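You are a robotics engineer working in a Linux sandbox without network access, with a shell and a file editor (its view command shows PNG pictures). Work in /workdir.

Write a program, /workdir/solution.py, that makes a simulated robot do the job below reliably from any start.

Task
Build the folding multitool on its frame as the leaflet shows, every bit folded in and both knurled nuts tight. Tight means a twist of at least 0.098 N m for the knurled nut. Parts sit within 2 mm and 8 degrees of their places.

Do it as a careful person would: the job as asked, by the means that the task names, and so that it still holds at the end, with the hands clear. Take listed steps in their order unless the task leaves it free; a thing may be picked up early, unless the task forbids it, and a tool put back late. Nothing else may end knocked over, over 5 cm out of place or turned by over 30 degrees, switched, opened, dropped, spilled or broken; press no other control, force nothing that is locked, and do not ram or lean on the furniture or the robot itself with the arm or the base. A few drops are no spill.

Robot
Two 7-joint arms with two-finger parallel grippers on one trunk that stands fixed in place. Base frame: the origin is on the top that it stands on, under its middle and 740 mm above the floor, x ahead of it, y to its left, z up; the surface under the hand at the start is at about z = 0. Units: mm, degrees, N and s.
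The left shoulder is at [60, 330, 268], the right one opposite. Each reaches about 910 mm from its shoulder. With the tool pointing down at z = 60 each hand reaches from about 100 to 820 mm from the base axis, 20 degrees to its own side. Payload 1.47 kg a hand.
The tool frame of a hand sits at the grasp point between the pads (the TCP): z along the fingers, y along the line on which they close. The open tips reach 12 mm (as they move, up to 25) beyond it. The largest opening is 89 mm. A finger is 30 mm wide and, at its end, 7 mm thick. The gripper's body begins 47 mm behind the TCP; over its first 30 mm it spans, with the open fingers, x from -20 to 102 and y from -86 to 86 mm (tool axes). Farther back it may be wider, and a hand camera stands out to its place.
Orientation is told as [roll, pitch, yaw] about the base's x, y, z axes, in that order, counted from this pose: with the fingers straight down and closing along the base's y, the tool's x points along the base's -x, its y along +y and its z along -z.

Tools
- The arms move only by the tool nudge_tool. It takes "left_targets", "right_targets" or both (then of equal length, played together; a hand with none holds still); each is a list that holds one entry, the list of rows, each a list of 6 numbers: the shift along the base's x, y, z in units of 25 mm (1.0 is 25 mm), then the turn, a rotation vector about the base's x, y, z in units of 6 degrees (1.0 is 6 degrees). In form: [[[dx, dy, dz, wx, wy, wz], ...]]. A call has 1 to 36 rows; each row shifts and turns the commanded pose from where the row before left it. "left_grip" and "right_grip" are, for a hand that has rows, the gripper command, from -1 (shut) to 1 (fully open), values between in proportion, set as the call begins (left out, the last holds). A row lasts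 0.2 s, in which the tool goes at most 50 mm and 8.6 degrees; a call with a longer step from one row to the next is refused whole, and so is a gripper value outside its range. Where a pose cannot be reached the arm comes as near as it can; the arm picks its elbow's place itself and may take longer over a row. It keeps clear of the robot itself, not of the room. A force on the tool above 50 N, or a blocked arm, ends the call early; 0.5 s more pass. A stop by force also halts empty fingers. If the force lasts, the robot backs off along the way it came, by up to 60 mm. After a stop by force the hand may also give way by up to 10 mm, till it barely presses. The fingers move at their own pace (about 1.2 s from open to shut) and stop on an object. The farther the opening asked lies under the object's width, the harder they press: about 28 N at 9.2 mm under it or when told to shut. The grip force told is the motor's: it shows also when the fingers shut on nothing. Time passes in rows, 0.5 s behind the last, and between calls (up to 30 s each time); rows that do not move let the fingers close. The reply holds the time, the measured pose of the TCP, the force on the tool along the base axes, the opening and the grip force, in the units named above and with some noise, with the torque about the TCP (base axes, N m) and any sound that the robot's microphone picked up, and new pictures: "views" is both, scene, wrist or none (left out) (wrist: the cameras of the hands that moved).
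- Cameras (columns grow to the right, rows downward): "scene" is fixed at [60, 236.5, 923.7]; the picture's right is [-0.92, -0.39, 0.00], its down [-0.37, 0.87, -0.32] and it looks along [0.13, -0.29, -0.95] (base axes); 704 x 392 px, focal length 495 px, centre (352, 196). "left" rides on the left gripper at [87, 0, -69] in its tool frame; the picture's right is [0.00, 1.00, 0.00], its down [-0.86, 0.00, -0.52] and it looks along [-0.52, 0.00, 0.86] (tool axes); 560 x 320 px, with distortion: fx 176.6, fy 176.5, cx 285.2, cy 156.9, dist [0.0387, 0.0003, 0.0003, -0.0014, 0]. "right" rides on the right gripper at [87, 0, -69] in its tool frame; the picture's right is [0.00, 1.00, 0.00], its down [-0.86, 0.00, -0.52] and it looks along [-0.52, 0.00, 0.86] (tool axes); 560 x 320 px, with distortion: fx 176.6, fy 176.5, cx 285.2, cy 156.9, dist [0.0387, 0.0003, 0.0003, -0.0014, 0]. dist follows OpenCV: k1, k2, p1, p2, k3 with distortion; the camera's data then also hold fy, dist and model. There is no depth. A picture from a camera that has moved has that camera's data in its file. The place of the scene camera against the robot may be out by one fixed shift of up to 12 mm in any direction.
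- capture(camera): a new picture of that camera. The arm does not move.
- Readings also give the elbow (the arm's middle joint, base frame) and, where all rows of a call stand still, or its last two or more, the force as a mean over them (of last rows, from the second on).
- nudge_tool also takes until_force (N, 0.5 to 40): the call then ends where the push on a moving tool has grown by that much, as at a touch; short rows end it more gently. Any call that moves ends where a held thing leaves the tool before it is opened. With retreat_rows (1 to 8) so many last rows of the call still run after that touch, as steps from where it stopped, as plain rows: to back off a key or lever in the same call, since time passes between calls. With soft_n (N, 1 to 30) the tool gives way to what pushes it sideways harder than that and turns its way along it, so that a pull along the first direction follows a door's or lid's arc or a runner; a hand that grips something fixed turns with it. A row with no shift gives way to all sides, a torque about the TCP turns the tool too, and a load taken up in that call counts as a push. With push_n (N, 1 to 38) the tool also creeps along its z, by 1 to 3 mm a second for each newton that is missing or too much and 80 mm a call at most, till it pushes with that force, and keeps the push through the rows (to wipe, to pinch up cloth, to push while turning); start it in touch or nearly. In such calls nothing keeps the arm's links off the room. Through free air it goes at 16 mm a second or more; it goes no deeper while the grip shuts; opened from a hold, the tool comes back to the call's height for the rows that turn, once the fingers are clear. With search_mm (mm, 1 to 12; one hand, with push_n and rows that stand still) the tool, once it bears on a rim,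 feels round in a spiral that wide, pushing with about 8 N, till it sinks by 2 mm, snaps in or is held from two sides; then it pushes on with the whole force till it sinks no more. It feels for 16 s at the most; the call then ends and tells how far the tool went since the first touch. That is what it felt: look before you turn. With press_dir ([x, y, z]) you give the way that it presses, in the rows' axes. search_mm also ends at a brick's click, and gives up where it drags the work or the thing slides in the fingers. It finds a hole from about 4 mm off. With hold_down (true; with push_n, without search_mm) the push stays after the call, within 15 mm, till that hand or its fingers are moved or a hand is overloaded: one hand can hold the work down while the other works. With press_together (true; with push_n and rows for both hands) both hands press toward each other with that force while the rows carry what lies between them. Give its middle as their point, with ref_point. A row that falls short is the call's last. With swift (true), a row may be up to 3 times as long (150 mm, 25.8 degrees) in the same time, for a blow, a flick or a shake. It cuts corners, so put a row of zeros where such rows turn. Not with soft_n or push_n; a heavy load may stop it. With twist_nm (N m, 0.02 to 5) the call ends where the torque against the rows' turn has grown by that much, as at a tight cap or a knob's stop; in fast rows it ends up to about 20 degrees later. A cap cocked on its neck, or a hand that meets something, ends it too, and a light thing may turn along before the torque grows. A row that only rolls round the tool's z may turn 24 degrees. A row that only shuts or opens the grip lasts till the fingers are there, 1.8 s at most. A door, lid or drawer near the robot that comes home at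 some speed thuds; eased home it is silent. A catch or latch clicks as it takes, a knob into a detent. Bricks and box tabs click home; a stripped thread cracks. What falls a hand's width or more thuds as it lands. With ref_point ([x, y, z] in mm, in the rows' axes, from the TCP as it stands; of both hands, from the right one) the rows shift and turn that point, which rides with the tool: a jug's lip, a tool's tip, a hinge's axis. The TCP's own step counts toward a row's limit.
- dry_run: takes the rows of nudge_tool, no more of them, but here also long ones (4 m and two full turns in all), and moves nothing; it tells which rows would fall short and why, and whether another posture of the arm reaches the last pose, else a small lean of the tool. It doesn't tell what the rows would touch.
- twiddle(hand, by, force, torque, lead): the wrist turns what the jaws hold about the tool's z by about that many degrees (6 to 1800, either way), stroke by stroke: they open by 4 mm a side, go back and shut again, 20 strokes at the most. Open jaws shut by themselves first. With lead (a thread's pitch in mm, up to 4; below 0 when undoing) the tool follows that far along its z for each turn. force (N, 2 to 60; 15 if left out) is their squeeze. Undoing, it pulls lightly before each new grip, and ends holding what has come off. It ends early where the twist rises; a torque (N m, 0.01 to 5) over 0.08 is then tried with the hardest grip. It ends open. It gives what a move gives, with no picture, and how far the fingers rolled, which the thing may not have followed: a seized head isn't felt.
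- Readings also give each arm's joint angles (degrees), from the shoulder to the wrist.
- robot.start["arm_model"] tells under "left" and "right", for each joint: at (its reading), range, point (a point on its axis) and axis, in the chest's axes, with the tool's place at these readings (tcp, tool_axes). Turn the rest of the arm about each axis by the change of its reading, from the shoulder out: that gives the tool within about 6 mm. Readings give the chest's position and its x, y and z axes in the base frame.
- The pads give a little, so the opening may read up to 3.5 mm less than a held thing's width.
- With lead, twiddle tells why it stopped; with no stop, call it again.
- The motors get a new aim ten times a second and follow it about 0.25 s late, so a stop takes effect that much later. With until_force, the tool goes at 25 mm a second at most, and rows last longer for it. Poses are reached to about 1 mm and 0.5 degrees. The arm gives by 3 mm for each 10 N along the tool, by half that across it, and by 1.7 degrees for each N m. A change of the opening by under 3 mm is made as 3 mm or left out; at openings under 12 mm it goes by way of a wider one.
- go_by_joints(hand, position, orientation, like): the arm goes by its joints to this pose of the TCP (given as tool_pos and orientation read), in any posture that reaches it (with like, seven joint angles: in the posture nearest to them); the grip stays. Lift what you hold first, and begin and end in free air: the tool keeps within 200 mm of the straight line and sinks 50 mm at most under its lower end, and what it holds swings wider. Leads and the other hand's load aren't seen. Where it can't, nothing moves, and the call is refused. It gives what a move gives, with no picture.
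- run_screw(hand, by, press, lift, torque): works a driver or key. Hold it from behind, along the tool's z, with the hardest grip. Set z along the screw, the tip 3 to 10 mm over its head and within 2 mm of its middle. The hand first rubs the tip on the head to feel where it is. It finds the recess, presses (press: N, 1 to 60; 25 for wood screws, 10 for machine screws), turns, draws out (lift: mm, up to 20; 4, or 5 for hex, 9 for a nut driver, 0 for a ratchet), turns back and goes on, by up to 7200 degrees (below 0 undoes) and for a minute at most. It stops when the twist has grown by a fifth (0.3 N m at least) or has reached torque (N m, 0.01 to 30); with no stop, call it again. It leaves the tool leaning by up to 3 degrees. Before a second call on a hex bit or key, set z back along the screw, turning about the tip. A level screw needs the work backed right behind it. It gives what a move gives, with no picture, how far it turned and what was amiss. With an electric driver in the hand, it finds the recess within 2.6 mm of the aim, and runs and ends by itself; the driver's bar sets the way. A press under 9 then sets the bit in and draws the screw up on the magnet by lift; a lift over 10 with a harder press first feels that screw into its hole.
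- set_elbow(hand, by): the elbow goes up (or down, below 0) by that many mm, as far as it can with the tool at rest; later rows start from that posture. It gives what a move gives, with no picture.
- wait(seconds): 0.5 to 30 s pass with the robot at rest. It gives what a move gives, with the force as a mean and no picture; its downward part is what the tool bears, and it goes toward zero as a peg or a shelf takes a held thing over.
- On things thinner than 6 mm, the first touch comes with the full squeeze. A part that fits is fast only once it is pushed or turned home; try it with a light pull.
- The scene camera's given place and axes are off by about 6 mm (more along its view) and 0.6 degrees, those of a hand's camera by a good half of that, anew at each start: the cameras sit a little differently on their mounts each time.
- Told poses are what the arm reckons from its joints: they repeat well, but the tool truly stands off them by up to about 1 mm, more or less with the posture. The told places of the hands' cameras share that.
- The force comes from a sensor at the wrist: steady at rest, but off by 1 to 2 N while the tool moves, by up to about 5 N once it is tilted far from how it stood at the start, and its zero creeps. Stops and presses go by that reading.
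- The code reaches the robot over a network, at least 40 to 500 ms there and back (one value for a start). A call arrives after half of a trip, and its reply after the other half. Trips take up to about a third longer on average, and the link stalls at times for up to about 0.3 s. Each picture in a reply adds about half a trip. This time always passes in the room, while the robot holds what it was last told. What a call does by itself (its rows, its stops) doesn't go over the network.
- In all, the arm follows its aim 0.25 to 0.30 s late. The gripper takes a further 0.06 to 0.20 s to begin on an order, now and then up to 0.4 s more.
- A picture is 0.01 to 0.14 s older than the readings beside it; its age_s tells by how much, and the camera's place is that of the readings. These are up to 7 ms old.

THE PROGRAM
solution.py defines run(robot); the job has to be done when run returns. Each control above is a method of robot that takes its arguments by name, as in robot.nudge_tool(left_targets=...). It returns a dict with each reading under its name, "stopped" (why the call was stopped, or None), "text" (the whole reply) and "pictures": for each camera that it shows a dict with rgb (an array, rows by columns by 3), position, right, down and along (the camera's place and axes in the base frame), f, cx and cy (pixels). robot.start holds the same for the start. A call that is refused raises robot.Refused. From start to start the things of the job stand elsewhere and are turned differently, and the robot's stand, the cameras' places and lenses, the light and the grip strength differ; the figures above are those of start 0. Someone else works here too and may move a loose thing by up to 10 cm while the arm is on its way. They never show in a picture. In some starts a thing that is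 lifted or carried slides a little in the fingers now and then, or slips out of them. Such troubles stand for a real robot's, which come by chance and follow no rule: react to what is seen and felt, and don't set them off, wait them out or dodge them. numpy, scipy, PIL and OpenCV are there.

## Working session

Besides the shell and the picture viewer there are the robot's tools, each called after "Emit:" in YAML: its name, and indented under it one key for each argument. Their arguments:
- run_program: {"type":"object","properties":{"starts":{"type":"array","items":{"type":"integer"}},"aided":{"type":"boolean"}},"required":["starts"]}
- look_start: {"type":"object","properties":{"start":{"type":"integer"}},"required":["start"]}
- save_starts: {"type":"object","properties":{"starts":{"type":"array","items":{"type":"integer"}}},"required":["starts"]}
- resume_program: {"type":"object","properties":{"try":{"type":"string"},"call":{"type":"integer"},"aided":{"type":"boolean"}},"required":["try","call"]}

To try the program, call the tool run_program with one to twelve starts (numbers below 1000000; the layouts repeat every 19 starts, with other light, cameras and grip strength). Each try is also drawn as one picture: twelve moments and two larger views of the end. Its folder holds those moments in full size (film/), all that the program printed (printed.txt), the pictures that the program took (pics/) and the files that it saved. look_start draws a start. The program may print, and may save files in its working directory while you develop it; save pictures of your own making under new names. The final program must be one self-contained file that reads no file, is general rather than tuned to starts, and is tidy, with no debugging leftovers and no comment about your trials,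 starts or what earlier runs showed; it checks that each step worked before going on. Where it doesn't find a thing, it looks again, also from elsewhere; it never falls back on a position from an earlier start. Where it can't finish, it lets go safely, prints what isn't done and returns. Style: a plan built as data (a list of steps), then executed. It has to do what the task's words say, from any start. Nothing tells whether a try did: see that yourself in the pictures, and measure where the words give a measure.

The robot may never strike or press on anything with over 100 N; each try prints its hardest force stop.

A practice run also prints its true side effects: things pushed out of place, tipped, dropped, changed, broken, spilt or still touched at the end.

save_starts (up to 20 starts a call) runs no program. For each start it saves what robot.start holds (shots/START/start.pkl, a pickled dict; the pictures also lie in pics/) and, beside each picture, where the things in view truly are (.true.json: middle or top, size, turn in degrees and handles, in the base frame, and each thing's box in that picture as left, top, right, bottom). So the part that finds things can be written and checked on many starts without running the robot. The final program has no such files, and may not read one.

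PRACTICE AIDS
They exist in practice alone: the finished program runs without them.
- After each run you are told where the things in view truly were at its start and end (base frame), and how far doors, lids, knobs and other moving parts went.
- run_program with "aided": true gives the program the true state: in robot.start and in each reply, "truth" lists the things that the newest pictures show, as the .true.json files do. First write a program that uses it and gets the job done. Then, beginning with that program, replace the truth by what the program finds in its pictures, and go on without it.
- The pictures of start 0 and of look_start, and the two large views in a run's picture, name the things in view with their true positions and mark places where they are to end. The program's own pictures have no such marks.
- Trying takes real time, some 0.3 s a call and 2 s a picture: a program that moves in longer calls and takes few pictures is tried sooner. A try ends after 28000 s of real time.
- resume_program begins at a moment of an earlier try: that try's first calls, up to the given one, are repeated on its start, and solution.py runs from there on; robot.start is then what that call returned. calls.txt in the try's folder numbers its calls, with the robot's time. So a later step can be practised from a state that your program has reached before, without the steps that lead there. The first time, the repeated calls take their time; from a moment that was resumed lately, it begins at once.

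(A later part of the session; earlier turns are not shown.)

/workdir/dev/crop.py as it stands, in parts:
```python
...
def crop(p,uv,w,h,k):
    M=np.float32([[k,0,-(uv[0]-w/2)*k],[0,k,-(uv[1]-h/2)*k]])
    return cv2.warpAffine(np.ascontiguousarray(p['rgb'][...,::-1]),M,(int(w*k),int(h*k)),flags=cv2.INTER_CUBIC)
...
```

Emit:
run_program:
  starts: [151,152,153,154,155,156,157,158,159,160,161,162]

```text
start 151: the program ran to its end; ended at 1462 s after 886 calls; force stops 0; side effects: none; picture: runs/064_start151/film.png
truly, at the start (base frame, mm): blue hex bit middle [305.0, 163.0, 24.0], turned -90.0 degrees; green star bit middle [250.0, 63.0, 24.0], turned -90.0 degrees; red hex bit middle [195.0, 163.0, 24.0], turned -90.0 degrees; purple cross bit middle [360.0, 63.0, 24.0], turned -90.0 degrees; orange hex bit middle [250.0, 163.0, 24.0], turned -90.0 degrees; black side plate middle [355.0, -215.0, 23.0], turned -90.0 degrees; knurled nut middle [196.0, -79.0, 14.0], turned 62.0 degrees; knurled nut middle [392.0, -248.0, 14.0], turned -64.0 degrees; multitool leaflet middle [553.0, -76.0, 133.0], turned -93.0 degrees; multitool frame middle [260.0, -55.0, 45.0], turned -90.0 degrees; multitool job board middle [285.0, -55.0, 14.0], turned -90.0 degrees
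truly, at the end (base frame, mm): orange hex bit middle [261.0, -45.0, 52.0], turned -87.0 degrees; black side plate middle [260.0, -55.0, 57.0], turned -90.0 degrees; knurled nut middle [260.0, -18.0, 64.0], turned 96.0 degrees; knurled nut middle [260.0, -92.0, 64.0], turned -85.0 degrees; multitool frame middle [260.0, -55.0, 45.0], turned -90.0 degrees; multitool leaflet middle [553.0, -76.0, 133.0], turned -93.0 degrees; multitool job board middle [285.0, -55.0, 14.0], turned -90.0 degrees
The multitool is built, with every bit folded in and both nuts tight.

start 152: the program ran to its end; ended at 1338 s after 905 calls; force stops 0; side effects: none; picture: runs/064_start152/film.png
truly, at the start (base frame, mm): blue hex bit middle [305.0, 214.0, 24.0], turned -90.0 degrees; brass spacer middle [195.0, -115.0, 24.0], turned -90.0 degrees; green star bit middle [250.0, 113.0, 24.0], turned -90.0 degrees; brass spacer middle [195.0, -160.0, 24.0], turned -90.0 degrees; red hex bit middle [195.0, 213.0, 24.0], turned -90.0 degrees; brass spacer middle [195.0, -205.0, 24.0], turned -90.0 degrees; purple cross bit middle [360.0, 114.0, 24.0], turned -90.0 degrees; brass spacer middle [243.0, -115.0, 24.0], turned -90.0 degrees; orange hex bit middle [250.0, 213.0, 24.0], turned -90.0 degrees; brass spacer middle [243.0, -160.0, 24.0], turned -90.0 degrees; black side plate middle [355.0, -165.0, 23.0], turned -90.0 degrees; knurled nut middle [119.0, 100.0, 5.0], turned -78.0 degrees; knurled nut middle [406.0, -182.0, 14.0], turned -155.0 degrees; multitool leaflet middle [551.0, -18.0, 133.0], turned -92.0 degrees; multitool frame middle [260.0, -5.0, 45.0], turned -90.0 degrees; multitool job board middle [285.0, -5.0, 14.0], turned -90.0 degrees
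truly, at the end (base frame, mm): blue hex bit middle [260.0, 5.0, 32.0], turned -89.0 degrees; red hex bit middle [260.0, 5.0, 42.0], turned -89.0 degrees; black side plate middle [260.0, -5.0, 57.0], turned -90.0 degrees; knurled nut middle [260.0, 32.0, 64.0], turned -55.0 degrees; knurled nut middle [260.0, -42.0, 64.0], turned -180.0 degrees; multitool frame middle [260.0, -5.0, 45.0], turned -90.0 degrees; multitool leaflet middle [551.0, -18.0, 133.0], turned -92.0 degrees; multitool job board middle [285.0, -5.0, 14.0], turned -90.0 degrees
put the orange bit on the left post: the orange bit does not go onto the post
The multitool is built, with every bit folded in and both nuts tight.

start 153: the program ran to its end; ended at 1628 s after 916 calls; force stops 0; side effects: none; picture: runs/064_start153/film.png
truly, at the start (base frame, mm): blue hex bit middle [355.0, 214.0, 24.0], turned -90.0 degrees; brass spacer middle [245.0, -115.0, 24.0], turned -90.0 degrees; green star bit middle [300.0, 114.0, 24.0], turned -90.0 degrees; brass spacer middle [245.0, -160.0, 24.0], turned -90.0 degrees; red hex bit middle [245.0, 213.0, 24.0], turned -90.0 degrees; brass spacer middle [245.0, -205.0, 24.0], turned -90.0 degrees; purple cross bit middle [410.0, 114.0, 24.0], turned -90.0 degrees; brass spacer middle [293.0, -115.0, 24.0], turned -90.0 degrees; orange hex bit middle [300.0, 214.0, 24.0], turned -90.0 degrees; brass spacer middle [293.0, -160.0, 24.0], turned -90.0 degrees; black side plate middle [405.0, -165.0, 23.0], turned -90.0 degrees; knurled nut middle [158.0, -186.0, 5.0], turned 37.0 degrees; knurled nut middle [436.0, -109.0, 14.0], turned -99.0 degrees; multitool frame middle [310.0, -5.0, 45.0], turned -90.0 degrees; multitool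 job board middle [335.0, -5.0, 14.0], turned -90.0 degrees; multitool leaflet middle [601.0, -13.0, 133.0], turned -92.0 degrees
truly, at the end (base frame, mm): blue hex bit middle [310.0, 6.0, 32.0], turned -90.0 degrees; black side plate middle [311.0, -4.0, 57.0], turned -89.0 degrees; knurled nut middle [311.0, -41.0, 64.0], turned 27.0 degrees; knurled nut middle [310.0, 32.0, 64.0], turned -92.0 degrees; multitool frame middle [311.0, -5.0, 45.0], turned -89.0 degrees; multitool job board middle [335.0, -5.0, 14.0], turned -90.0 degrees
have every bit folded in under the plate: a bit sticks out beside the plate
The multitool is built, with every bit folded in and both nuts tight.

start 154: the program ran to its end; ended at 1426 s after 894 calls; force stops 0; side effects: none; picture: runs/064_start154/film.png
truly, at the start (base frame, mm): blue hex bit middle [355.0, 264.0, 24.0], turned -90.0 degrees; brass spacer middle [245.0, -65.0, 24.0], turned -90.0 degrees; green star bit middle [300.0, 164.0, 24.0], turned -90.0 degrees; brass spacer middle [245.0, -110.0, 24.0], turned -90.0 degrees; red hex bit middle [245.0, 263.0, 24.0], turned -90.0 degrees; brass spacer middle [245.0, -155.0, 24.0], turned -90.0 degrees; purple cross bit middle [410.0, 164.0, 24.0], turned -90.0 degrees; brass spacer middle [293.0, -65.0, 24.0], turned -90.0 degrees; orange hex bit middle [300.0, 264.0, 24.0], turned -90.0 degrees; brass spacer middle [293.0, -110.0, 24.0], turned -90.0 degrees; black side plate middle [405.0, -115.0, 23.0], turned -90.0 degrees; knurled nut middle [461.0, 45.0, 14.0], turned -85.0 degrees; knurled nut middle [205.0, -31.0, 14.0], turned 86.0 degrees; multitool frame middle [310.0, 45.0, 45.0], turned -90.0 degrees; multitool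 job board middle [335.0, 45.0, 14.0], turned -90.0 degrees; multitool leaflet middle [597.0, 56.0, 133.0], turned -90.0 degrees
truly, at the end (base frame, mm): black side plate middle [310.0, 46.0, 57.0], turned -90.0 degrees; knurled nut middle [310.0, 8.0, 64.0], turned -155.0 degrees; knurled nut middle [310.0, 82.0, 64.0], turned 75.0 degrees; multitool frame middle [310.0, 45.0, 45.0], turned -90.0 degrees; multitool job board middle [335.0, 45.0, 14.0], turned -90.0 degrees; multitool leaflet middle [597.0, 56.0, 133.0], turned -90.0 degrees
start the right nut: the fingers missed the nut
start the right nut: the nut is not where it was seen
The multitool is built, with every bit folded in and both nuts tight.

start 155: the program ran to its end; ended at 2014 s after 1043 calls; force stops 0; side effects: none; picture: runs/064_start155/film.png
truly, at the start (base frame, mm): blue hex bit middle [305.0, 264.0, 24.0], turned -90.0 degrees; green star bit middle [250.0, 163.0, 24.0], turned -90.0 degrees; red hex bit middle [195.0, 263.0, 24.0], turned -90.0 degrees; purple cross bit middle [360.0, 164.0, 24.0], turned -90.0 degrees; brass spacer middle [243.0, -65.0, 24.0], turned -90.0 degrees; orange hex bit middle [250.0, 263.0, 24.0], turned -90.0 degrees; brass spacer middle [243.0, -110.0, 24.0], turned -90.0 degrees; black side plate middle [355.0, -115.0, 23.0], turned -90.0 degrees; knurled nut middle [218.0, 86.0, 14.0], turned 39.0 degrees; knurled nut middle [115.0, -81.0, 5.0], turned 18.0 degrees; multitool leaflet middle [543.0, 71.0, 133.0], turned -88.0 degrees; multitool frame middle [260.0, 45.0, 45.0], turned -90.0 degrees; multitool job board middle [285.0, 45.0, 14.0], turned -90.0 degrees
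truly, at the end (base frame, mm): black side plate middle [260.0, 45.0, 57.0], turned -90.0 degrees; knurled nut middle [260.0, 82.0, 64.0], turned 147.0 degrees; knurled nut middle [260.0, 8.0, 64.0], turned -4.0 degrees; multitool leaflet middle [543.0, 71.0, 133.0], turned -88.0 degrees; multitool frame middle [260.0, 45.0, 45.0], turned -90.0 degrees; multitool job board middle [285.0, 45.0, 14.0], turned -90.0 degrees
put the green bit on the right post: the green bit slipped out of the fingers
fold the orange bit in: the orange bit is not folded in
tighten the right nut: the nut does not come tight
The multitool is built, with every bit folded in and both nuts tight.

start 156: the program ran to its end; ended at 1897 s after 1102 calls; force stops 0; side effects: none; picture: runs/064_start156/film.png
truly, at the start (base frame, mm): blue hex bit middle [355.0, 164.0, 24.0], turned -90.0 degrees; brass spacer middle [245.0, -165.0, 24.0], turned -90.0 degrees; green star bit middle [300.0, 64.0, 24.0], turned -90.0 degrees; brass spacer middle [245.0, -210.0, 24.0], turned -90.0 degrees; red hex bit middle [245.0, 163.0, 24.0], turned -90.0 degrees; brass spacer middle [245.0, -255.0, 24.0], turned -90.0 degrees; purple cross bit middle [410.0, 64.0, 24.0], turned -90.0 degrees; brass spacer middle [293.0, -165.0, 24.0], turned -90.0 degrees; orange hex bit middle [300.0, 164.0, 24.0], turned -90.0 degrees; brass spacer middle [293.0, -210.0, 24.0], turned -90.0 degrees; black side plate middle [405.0, -215.0, 23.0], turned -90.0 degrees; knurled nut middle [176.0, 40.0, 5.0], turned -53.0 degrees; knurled nut middle [432.0, -294.0, 14.0], turned 58.0 degrees; multitool leaflet middle [589.0, -85.0, 133.0], turned -89.0 degrees; multitool frame middle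 [310.0, -55.0, 45.0], turned -90.0 degrees; multitool job board middle [335.0, -55.0, 14.0], turned -90.0 degrees
truly, at the end (base frame, mm): blue hex bit middle [310.0, -44.0, 32.0], turned -89.0 degrees; black side plate middle [310.0, -55.0, 57.0], turned -90.0 degrees; knurled nut middle [310.0, -18.0, 64.0], turned -124.0 degrees; knurled nut middle [310.0, -92.0, 64.0], turned -8.0 degrees; multitool frame middle [310.0, -55.0, 45.0], turned -90.0 degrees; multitool job board middle [335.0, -55.0, 14.0], turned -90.0 degrees; multitool leaflet middle [589.0, -85.0, 133.0], turned -89.0 degrees
start the right nut: the nut slipped out of the fingers
The multitool is built, with every bit folded in and both nuts tight.

start 157: the program ran to its end; ended at 1319 s after 838 calls; force stops 0; side effects: none; picture: runs/064_start157/film.png
truly, at the start (base frame, mm): blue hex bit middle [355.0, 214.0, 24.0], turned -90.0 degrees; brass spacer middle [245.0, -115.0, 24.0], turned -90.0 degrees; green star bit middle [300.0, 114.0, 24.0], turned -90.0 degrees; brass spacer middle [245.0, -160.0, 24.0], turned -90.0 degrees; red hex bit middle [245.0, 214.0, 24.0], turned -90.0 degrees; brass spacer middle [245.0, -205.0, 24.0], turned -90.0 degrees; purple cross bit middle [410.0, 114.0, 24.0], turned -90.0 degrees; brass spacer middle [293.0, -115.0, 24.0], turned -90.0 degrees; orange hex bit middle [300.0, 214.0, 24.0], turned -90.0 degrees; brass spacer middle [293.0, -160.0, 24.0], turned -90.0 degrees; black side plate middle [405.0, -165.0, 23.0], turned -90.0 degrees; knurled nut middle [407.0, -216.0, 14.0], turned 17.0 degrees; knurled nut middle [201.0, 61.0, 14.0], turned -156.0 degrees; multitool leaflet middle [610.0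, 29.0, 133.0], turned -89.0 degrees; multitool frame middle [310.0, -5.0, 45.0], turned -90.0 degrees; multitool job board middle [335.0, -5.0, 14.0], turned -90.0 degrees
truly, at the end (base frame, mm): blue hex bit middle [310.0, 6.0, 32.0], turned -90.0 degrees; green star bit middle [310.0, -15.0, 37.0], turned 90.0 degrees; black side plate middle [310.0, -5.0, 57.0], turned -90.0 degrees; knurled nut middle [310.0, -42.0, 64.0], turned -16.0 degrees; knurled nut middle [310.0, 32.0, 64.0], turned -160.0 degrees; multitool frame middle [310.0, -5.0, 45.0], turned -90.0 degrees; multitool job board middle [335.0, -5.0, 14.0], turned -90.0 degrees
The multitool is built, with every bit folded in and both nuts tight.

start 158: the program ran to its end; ended at 1694 s after 936 calls; force stops 0; side effects: none; picture: runs/064_start158/film.png
truly, at the start (base frame, mm): blue hex bit middle [355.0, 214.0, 24.0], turned -90.0 degrees; brass spacer middle [245.0, -115.0, 24.0], turned -90.0 degrees; green star bit middle [300.0, 114.0, 24.0], turned -90.0 degrees; brass spacer middle [245.0, -160.0, 24.0], turned -90.0 degrees; red hex bit middle [245.0, 213.0, 24.0], turned -90.0 degrees; brass spacer middle [245.0, -205.0, 24.0], turned -90.0 degrees; purple cross bit middle [410.0, 114.0, 24.0], turned -90.0 degrees; brass spacer middle [293.0, -115.0, 24.0], turned -90.0 degrees; orange hex bit middle [300.0, 214.0, 24.0], turned -90.0 degrees; brass spacer middle [293.0, -160.0, 24.0], turned -90.0 degrees; black side plate middle [405.0, -165.0, 23.0], turned -90.0 degrees; knurled nut middle [231.0, 42.0, 14.0], turned 29.0 degrees; multitool frame middle [310.0, -5.0, 45.0], turned -90.0 degrees; multitool job board middle [335.0, -5.0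, 14.0], turned -90.0 degrees; multitool leaflet middle [601.0, -35.0, 133.0], turned -89.0 degrees
truly, at the end (base frame, mm): blue hex bit middle [310.0, 5.0, 32.0], turned -90.0 degrees; green star bit middle [310.0, -16.0, 37.0], turned 90.0 degrees; brass spacer middle [311.0, -42.0, 52.0], turned -89.0 degrees; purple cross bit middle [310.0, -16.0, 47.0], turned 90.0 degrees; brass spacer middle [310.0, -42.0, 32.0], turned -90.0 degrees; brass spacer middle [310.0, -42.0, 42.0], turned -90.0 degrees; black side plate middle [310.0, -5.0, 57.0], turned -89.0 degrees; knurled nut middle [311.0, -42.0, 64.0], turned -46.0 degrees; multitool frame middle [310.0, -5.0, 45.0], turned -89.0 degrees; multitool job board middle [335.0, -5.0, 14.0], turned -90.0 degrees
The multitool is built, with every bit folded in and both nuts tight.

start 159: the program ran to its end; ended at 1285 s after 844 calls; force stops 0; side effects: none; picture: runs/064_start159/film.png
truly, at the start (base frame, mm): blue hex bit middle [305.0, 164.0, 24.0], turned -90.0 degrees; brass spacer middle [195.0, -165.0, 24.0], turned -90.0 degrees; green star bit middle [250.0, 63.0, 24.0], turned -90.0 degrees; brass spacer middle [195.0, -210.0, 24.0], turned -90.0 degrees; red hex bit middle [195.0, 163.0, 24.0], turned -90.0 degrees; brass spacer middle [195.0, -255.0, 24.0], turned -90.0 degrees; purple cross bit middle [360.0, 64.0, 24.0], turned -90.0 degrees; brass spacer middle [243.0, -165.0, 24.0], turned -90.0 degrees; orange hex bit middle [250.0, 163.0, 24.0], turned -90.0 degrees; brass spacer middle [243.0, -210.0, 24.0], turned -90.0 degrees; black side plate middle [355.0, -215.0, 23.0], turned -90.0 degrees; knurled nut middle [389.0, -395.0, 5.0], turned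 136.0 degrees; knurled nut middle [218.0, 0.0, 14.0], turned -124.0 degrees; multitool leaflet middle [547.0, -36.0, 133.0], turned -88.0 degrees; multitool frame middle [260.0, -55.0, 45.0], turned -90.0 degrees; multitool job board middle [285.0, -55.0, 14.0], turned -90.0 degrees
truly, at the end (base frame, mm): blue hex bit middle [260.0, -44.0, 32.0], turned -89.0 degrees; green star bit middle [260.0, -65.0, 37.0], turned 90.0 degrees; red hex bit middle [260.0, -44.0, 42.0], turned -89.0 degrees; orange hex bit middle [260.0, -44.0, 52.0], turned -90.0 degrees; black side plate middle [260.0, -54.0, 57.0], turned -89.0 degrees; knurled nut middle [260.0, -92.0, 64.0], turned 115.0 degrees; knurled nut middle [260.0, -18.0, 64.0], turned 159.0 degrees; multitool frame middle [260.0, -55.0, 45.0], turned -89.0 degrees; multitool job board middle [285.0, -55.0, 14.0], turned -90.0 degrees; multitool leaflet middle [547.0, -36.0, 133.0], turned -88.0 degrees
The multitool is built, with every bit folded in and both nuts tight.

start 160: the program ran to its end; ended at 1586 s after 935 calls; force stops 0; side effects: none; picture: runs/064_start160/film.png
truly, at the start (base frame, mm): blue hex bit middle [355.0, 214.0, 24.0], turned -90.0 degrees; brass spacer middle [245.0, -115.0, 24.0], turned -90.0 degrees; green star bit middle [300.0, 114.0, 24.0], turned -90.0 degrees; brass spacer middle [245.0, -160.0, 24.0], turned -90.0 degrees; red hex bit middle [245.0, 213.0, 24.0], turned -90.0 degrees; brass spacer middle [245.0, -205.0, 24.0], turned -90.0 degrees; purple cross bit middle [410.0, 114.0, 24.0], turned -90.0 degrees; brass spacer middle [293.0, -115.0, 24.0], turned -90.0 degrees; orange hex bit middle [300.0, 214.0, 24.0], turned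 -90.0 degrees; brass spacer middle [293.0, -160.0, 24.0], turned -90.0 degrees; black side plate middle [405.0, -165.0, 23.0], turned -90.0 degrees; knurled nut middle [310.0, -135.0, 14.0], turned -124.0 degrees; knurled nut middle [292.0, -206.0, 14.0], turned -126.0 degrees; multitool frame middle [310.0, -5.0, 45.0], turned -90.0 degrees; multitool leaflet middle [591.0, -8.0, 133.0], turned -90.0 degrees; multitool job board middle [335.0, -5.0, 14.0], turned -90.0 degrees
truly, at the end (base frame, mm): blue hex bit middle [310.0, 5.0, 32.0], turned -90.0 degrees; black side plate middle [310.0, -5.0, 57.0], turned -90.0 degrees; knurled nut middle [310.0, 32.0, 64.0], turned -25.0 degrees; knurled nut middle [310.0, -42.0, 64.0], turned -165.0 degrees; multitool frame middle [310.0, -5.0, 45.0], turned -90.0 degrees; multitool job board middle [335.0, -5.0, 14.0], turned -90.0 degrees
start the left nut: the fingers do not get down beside the nut
start the left nut: the nut slipped out of the fingers
The multitool is built, with every bit folded in and both nuts tight.

start 161: the program ran to its end; ended at 1665 s after 934 calls; force stops 0; side effects: none; picture: runs/064_start161/film.png
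truly, at the start (base frame, mm): blue hex bit middle [305.0, 163.0, 24.0], turned -90.0 degrees; green star bit middle [250.0, 63.0, 24.0], turned -90.0 degrees; red hex bit middle [195.0, 163.0, 24.0], turned -90.0 degrees; purple cross bit middle [360.0, 63.0, 24.0], turned -90.0 degrees; brass spacer middle [243.0, -165.0, 24.0], turned -90.0 degrees; orange hex bit middle [250.0, 163.0, 24.0], turned -90.0 degrees; brass spacer middle [243.0, -210.0, 24.0], turned -90.0 degrees; black side plate middle [355.0, -215.0, 23.0], turned -90.0 degrees; multitool leaflet middle [545.0, -35.0, 133.0], turned -89.0 degrees; multitool frame middle [260.0, -55.0, 45.0], turned -90.0 degrees; multitool job board middle [285.0, -55.0, 14.0], turned -90.0 degrees
truly, at the end (base frame, mm): black side plate middle [260.0, -55.0, 57.0], turned -89.0 degrees; knurled nut middle [260.0, -18.0, 64.0], turned -52.0 degrees; multitool frame middle [260.0, -55.0, 45.0], turned -89.0 degrees; multitool job board middle [285.0, -55.0, 14.0], turned -90.0 degrees; multitool leaflet middle [545.0, -35.0, 133.0], turned -89.0 degrees
put the red bit on the left post: the red bit does not go onto the post
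The multitool is built, with every bit folded in and both nuts tight.

start 162: the program ran to its end; ended at 1401 s after 896 calls; force stops 0; side effects: none; picture: runs/064_start162/film.png
truly, at the start (base frame, mm): blue hex bit middle [305.0, 314.0, 24.0], turned -90.0 degrees; brass spacer middle [195.0, -15.0, 24.0], turned -90.0 degrees; green star bit middle [250.0, 213.0, 24.0], turned -90.0 degrees; brass spacer middle [195.0, -60.0, 24.0], turned -90.0 degrees; red hex bit middle [195.0, 313.0, 24.0], turned -90.0 degrees; brass spacer middle [195.0, -105.0, 24.0], turned -90.0 degrees; purple cross bit middle [360.0, 214.0, 24.0], turned -90.0 degrees; brass spacer middle [243.0, -15.0, 24.0], turned -90.0 degrees; orange hex bit middle [250.0, 313.0, 24.0], turned -90.0 degrees; brass spacer middle [243.0, -60.0, 24.0], turned -90.0 degrees; black side plate middle [355.0, -65.0, 23.0], turned -90.0 degrees; knurled nut middle [415.0, -139.0, 14.0], turned 129.0 degrees; knurled nut middle [224.0, -145.0, 14.0], turned -23.0 degrees; multitool leaflet middle [538.0, 100.0, 133.0], turned -90.0 degrees; multitool frame middle [260.0, 95.0, 45.0], turned -90.0 degrees; multitool job board middle [285.0, 95.0, 14.0], turned -90.0 degrees
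truly, at the end (base frame, mm): blue hex bit middle [259.0, 105.0, 32.0], turned -91.0 degrees; green star bit middle [260.0, 84.0, 37.0], turned 90.0 degrees; red hex bit middle [259.0, 105.0, 42.0], turned -91.0 degrees; purple cross bit middle [260.0, 84.0, 47.0], turned 90.0 degrees; orange hex bit middle [259.0, 105.0, 52.0], turned -91.0 degrees; black side plate middle [260.0, 95.0, 57.0], turned -90.0 degrees; knurled nut middle [260.0, 58.0, 64.0], turned 61.0 degrees; knurled nut middle [260.0, 132.0, 64.0], turned -17.0 degrees; multitool frame middle [260.0, 95.0, 45.0], turned -90.0 degrees; multitool job board middle [285.0, 95.0, 14.0], turned -90.0 degrees; multitool leaflet middle [538.0, 100.0, 133.0], turned -90.0 degrees
The multitool is built, with every bit folded in and both nuts tight.
```

```bash
cd /workdir; cp solution.py /tmp/final_v2.py; ls runs/064_start154/ runs/064_start154/film; ls runs/064_start154/pics | sort -n | tail -12; tail -12 runs/064_start154/calls.txt; python3 -c "
from PIL import Image
import glob
for f in sorted(glob.glob('runs/064_start154/film/*.png'))[-4:]: print(f, Image.open(f).size)"
```

```text
runs/064_start154/:
calls.txt
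film
film.png
pics
printed.txt
solution.py

runs/064_start154/film:
00_0s.png
01_37s.png
02_87s.png
03_140s.png
04_218s.png
05_299s.png
06_460s.png
07_647s.png
08_799s.png
09_984s.png
10_1244s.png
11_1426s.png
862_left.json
862_left.png
868_left.json
868_left.png
872_left.json
872_left.png
889_left.json
889_left.png
947_left.json
947_left.png
951_left.json
951_left.png
883 1416.5 s dry_run
884 1418.3 s nudge_tool
885 1419.4 s nudge_tool
886 1419.6 s capture
887 1419.8 s dry_run
888 1421.0 s nudge_tool
889 1422.1 s nudge_tool
890 1422.2 s capture
891 1422.5 s dry_run
892 1425.0 s nudge_tool
893 1425.2 s dry_run
894 1426.3 s nudge_tool
runs/064_start154/film/08_799s.png (640, 400)
runs/064_start154/film/09_984s.png (640, 400)
runs/064_start154/film/10_1244s.png (640, 400)
runs/064_start154/film/11_1426s.png (640, 400)
```

View /workdir/runs/064_start154/film.png

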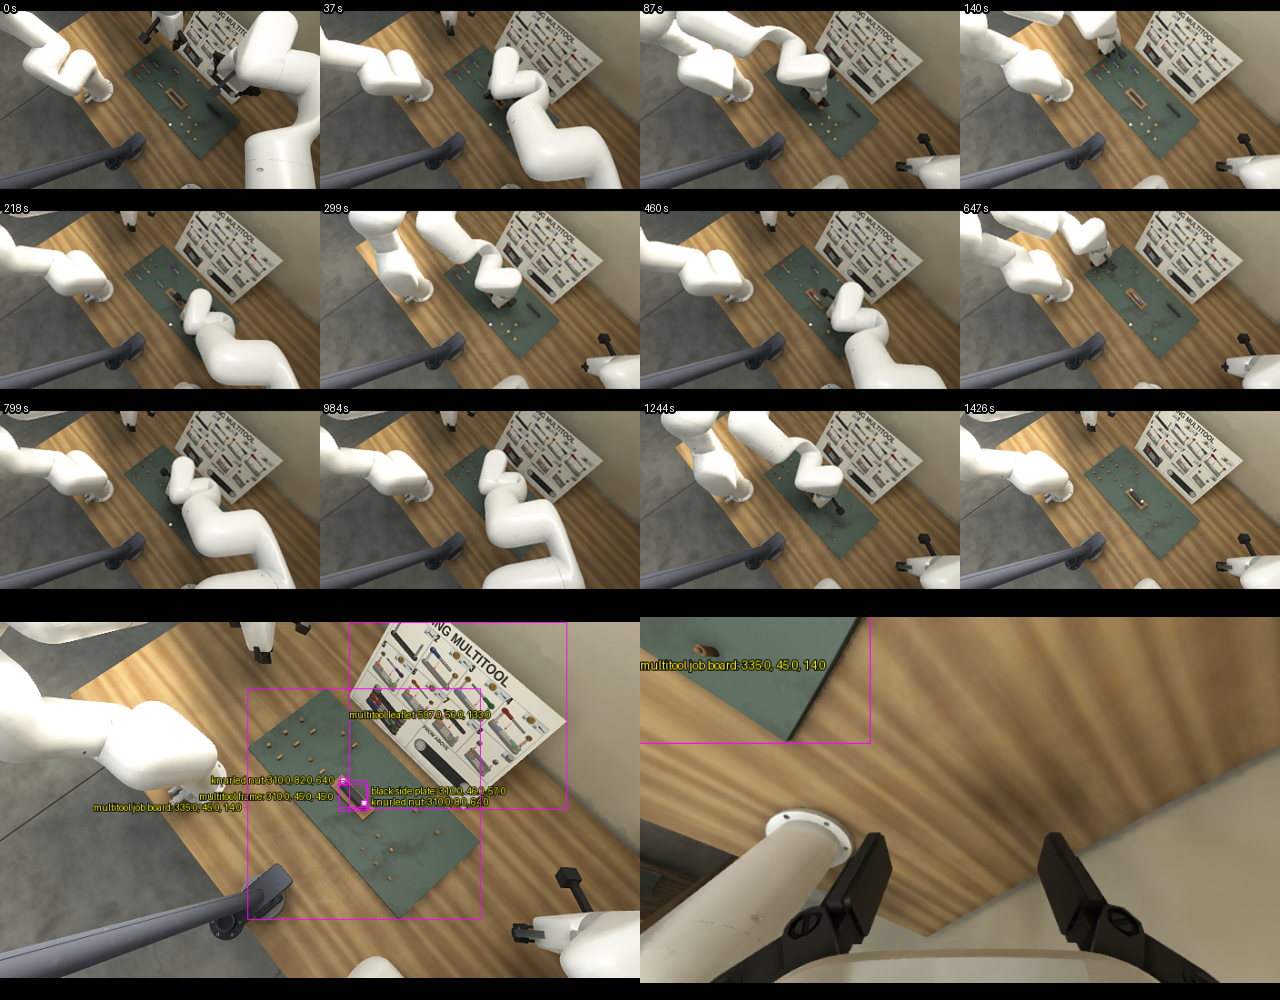

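```bash
cd /workdir; cat > dev/endviews.py <<'EOF'
import sys,glob,json,numpy as np
from PIL import Image, ImageDraw
run=sys.argv[1]; ds=sorted(glob.glob(f'runs/{run}_start*'))
M=Image.new('RGB',(6*2*150,2*480))
for i,d in enumerate(ds):
    fs=sorted(glob.glob(d+'/pics/*.png'),key=lambda f:int(f.split('/')[-1].split('_')[0]))[-2:]
    for k,f in enumerate(fs):
        im=Image.open(f).convert('RGB').crop((248,0,323,240)).resize((150,480),Image.BICUBIC)
        a=np.asarray(im).astype(float); a=255*(a/np.percentile(a,99.5)).clip(0,1)**0.7
        im=Image.fromarray(a.astype('uint8')); ImageDraw.Draw(im).text((2,2),d.split('start')[1]+' '+f.split('/')[-1][:-4],fill='yellow')
        M.paste(im,(300*(i%6)+150*k,480*(i//6)))
M.save('/tmp/m.png')
EOF
python3 dev/endviews.py 064
```

```text
(no output)
```

View /tmp/m.png

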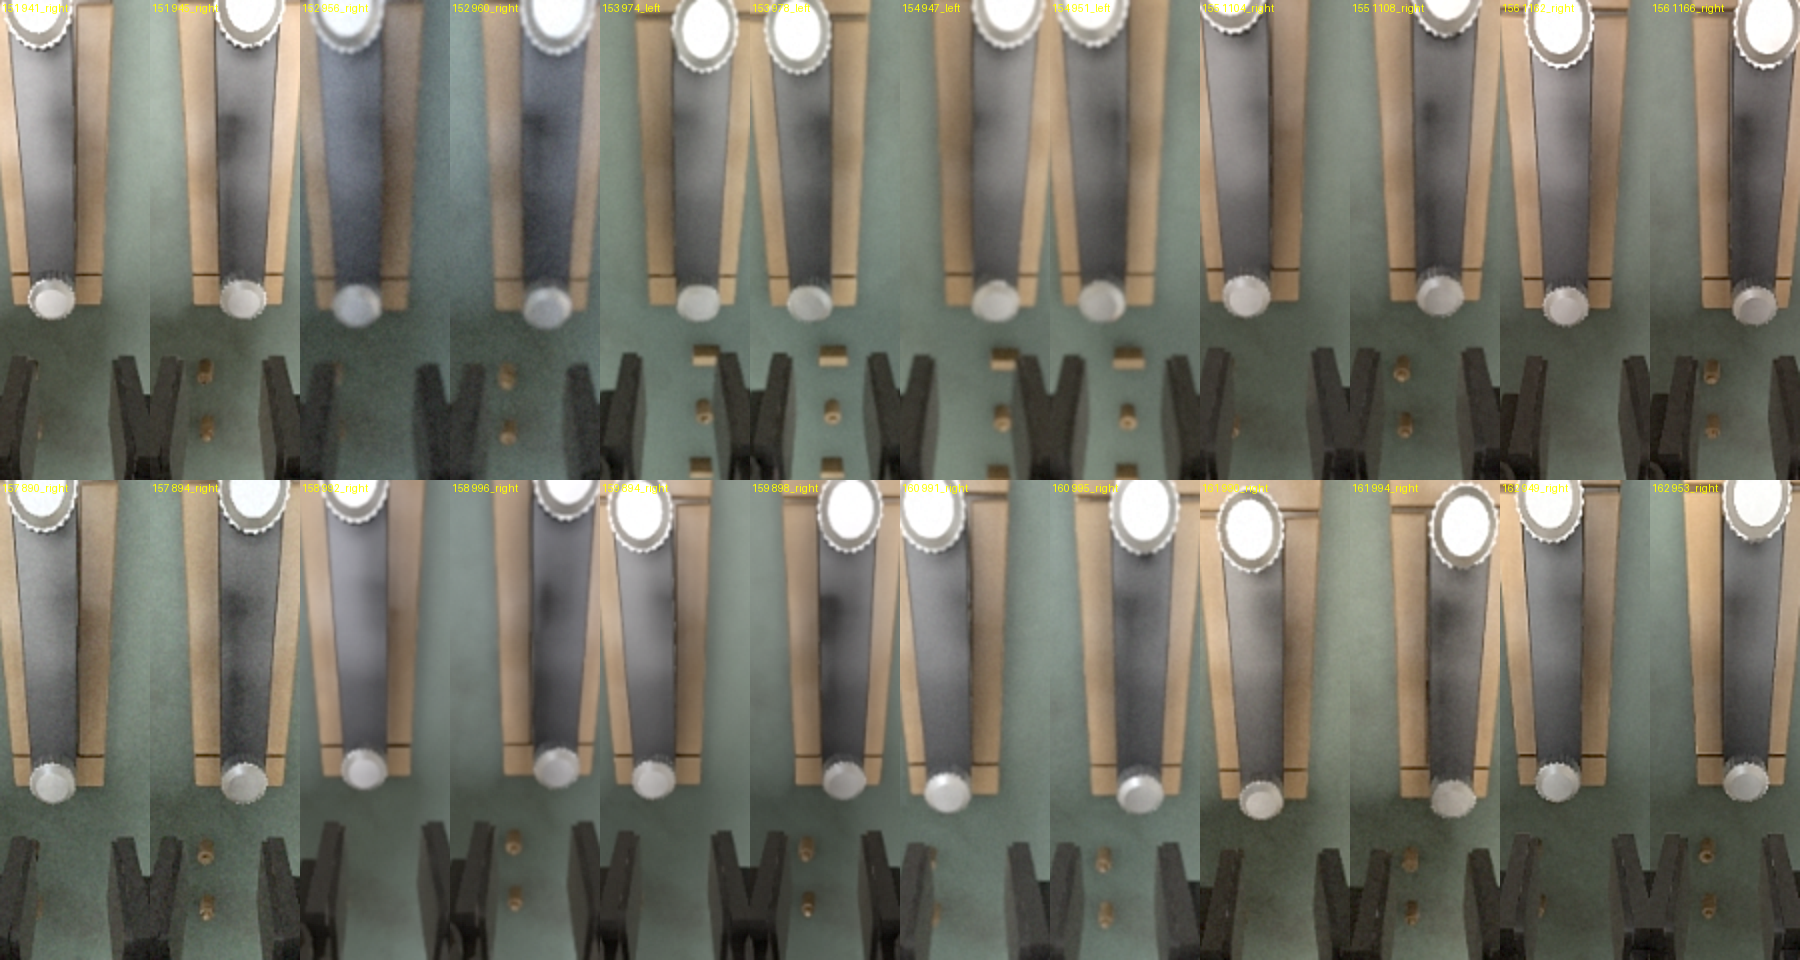

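```bash
cd /workdir; for s in 156 160 155; do echo == $s; awk '{print $1,$2,$4}' runs/064_start$s/calls.txt | grep -n "twiddle" | awk '{printf "%s(%s) ", $1, $2}'; echo; ls runs/064_start$s/pics | grep png | sort -n | tail -42 | tr '\n' ' '; echo; done
```

```text
== 156
924:924(1336.5) 926:926(1377.0) 928:928(1417.7) 930:930(1465.7) 932:932(1479.6) 934:934(1493.5) 1066:1066(1705.5) 1068:1068(1745.6) 1070:1070(1785.0) 1072:1072(1832.9) 1074:1074(1849.1) 1076:1076(1862.4) 
566_right.png 584_right.png 593_left.png 597_left.png 613_left.png 632_left.png 636_left.png 642_left.png 646_left.png 667_left.png 688_left.png 692_left.png 696_left.png 713_right.png 717_right.png 735_right.png 739_right.png 756_right.png 760_right.png 767_right.png 771_right.png 805_right.png 809_right.png 836_left.png 840_left.png 899_right.png 903_right.png 932_right.png 936_right.png 952_right.png 1018_right.png 1022_right.png 1055_right.png 1060_right.png 1064_right.png 1071_left.png 1075_left.png 1083_right.png 1087_right.png 1104_right.png 1162_right.png 1166_right.png 
== 160
818:818(1124.0) 820:820(1163.9) 822:822(1203.6) 824:824(1250.3) 826:826(1263.5) 828:828(1276.7) 899:899(1399.4) 901:901(1439.0) 903:903(1478.8) 905:905(1527.5) 907:907(1542.3) 909:909(1555.5) 
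461_left.png 482_left.png 503_left.png 507_left.png 517_right.png 521_right.png 538_right.png 555_right.png 564_left.png 568_left.png 584_left.png 611_left.png 615_left.png 624_right.png 628_right.png 646_right.png 668_right.png 672_right.png 676_right.png 692_right.png 696_right.png 713_right.png 717_right.png 736_right.png 740_right.png 746_right.png 750_right.png 773_right.png 777_right.png 797_right.png 802_right.png 806_right.png 813_left.png 818_left.png 827_right.png 831_right.png 849_right.png 913_right.png 917_right.png 934_right.png 991_right.png 995_right.png 
== 155
900:900(1433.5) 902:902(1475.5) 904:904(1517.1) 906:906(1565.2) 908:908(1575.9) 910:910(1591.5) 978:978(1726.6) 980:980(1767.4) 982:982(1808.1) 984:984(1856.5) 986:986(1877.1) 988:988(1892.9) 1012:1012(1943.0) 1014:1014(1962.2) 1016:1016(1975.5) 
548_left.png 552_left.png 560_right.png 564_right.png 584_right.png 604_right.png 612_left.png 616_left.png 634_left.png 655_left.png 659_left.png 669_right.png 673_right.png 689_right.png 710_right.png 717_right.png 721_right.png 742_right.png 761_right.png 765_right.png 787_right.png 794_right.png 800_right.png 804_right.png 821_right.png 838_right.png 842_right.png 846_right.png 862_right.png 866_right.png 882_right.png 886_right.png 905_right.png 909_right.png 918_left.png 922_left.png 939_left.png 997_right.png 1001_right.png 1020_right.png 1104_right.png 1108_right.png 
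```

```bash
cd /workdir; python3 - <<'EOF'
from PIL import Image, ImageDraw
import glob
L=[('156',n) for n in (1018,1022,1055,1060,1083,1087)]+[('160',n) for n in (773,777,797,802,827,831)]
M=Image.new('RGB',(3*560,4*320))
for i,(s,n) in enumerate(L):
    f=glob.glob(f'runs/064_start{s}/pics/{n}_*.png')[0]; im=Image.open(f).convert('RGB'); ImageDraw.Draw(im).text((3,3),f'{s} {n}',fill='yellow'); M.paste(im,(560*(i%3),320*(i//3)))
M.save('/tmp/m.png')
EOF
sed -n 950,1000p runs/064_start156/calls.txt | awk '{printf "%s:%s:%s ", $1,$2,substr($4,1,4)}'
```

```text
950:1511.8:dry_ 951:1514.9:nudg 952:1518.4:nudg 953:1519.8:nudg 954:1520.1:capt 955:1520.7:dry_ 956:1522.5:nudg 957:1523.8:nudg 958:1524.3:capt 959:1525.5:dry_ 960:1525.9:dry_ 961:1527.3:nudg 962:1528.7:nudg 963:1531.6:nudg 964:1533.6:nudg 965:1536.7:nudg 966:1538.5:nudg 967:1540.0:nudg 968:1541.7:nudg 969:1542.0:dry_ 970:1543.8:nudg 971:1544.2:dry_ 972:1546.1:nudg 973:1547.4:nudg 974:1548.9:nudg 975:1550.6:nudg 976:1551.7:nudg 977:1552.1:dry_ 978:1553.8:nudg 979:1555.2:nudg 980:1556.8:nudg 981:1559.3:nudg 982:1561.0:nudg 983:1561.4:dry_ 984:1562.7:nudg 985:1564.3:nudg 986:1565.4:nudg 987:1565.8:dry_ 988:1568.0:nudg 989:1569.4:nudg 990:1571.8:nudg 991:1572.2:capt 992:1572.9:dry_ 993:1575.0:nudg 994:1576.4:nudg 995:1576.8:capt 996:1577.4:dry_ 997:1579.7:nudg 998:1581.1:nudg 999:1581.5:capt 1000:1582.0:dry_ 
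```

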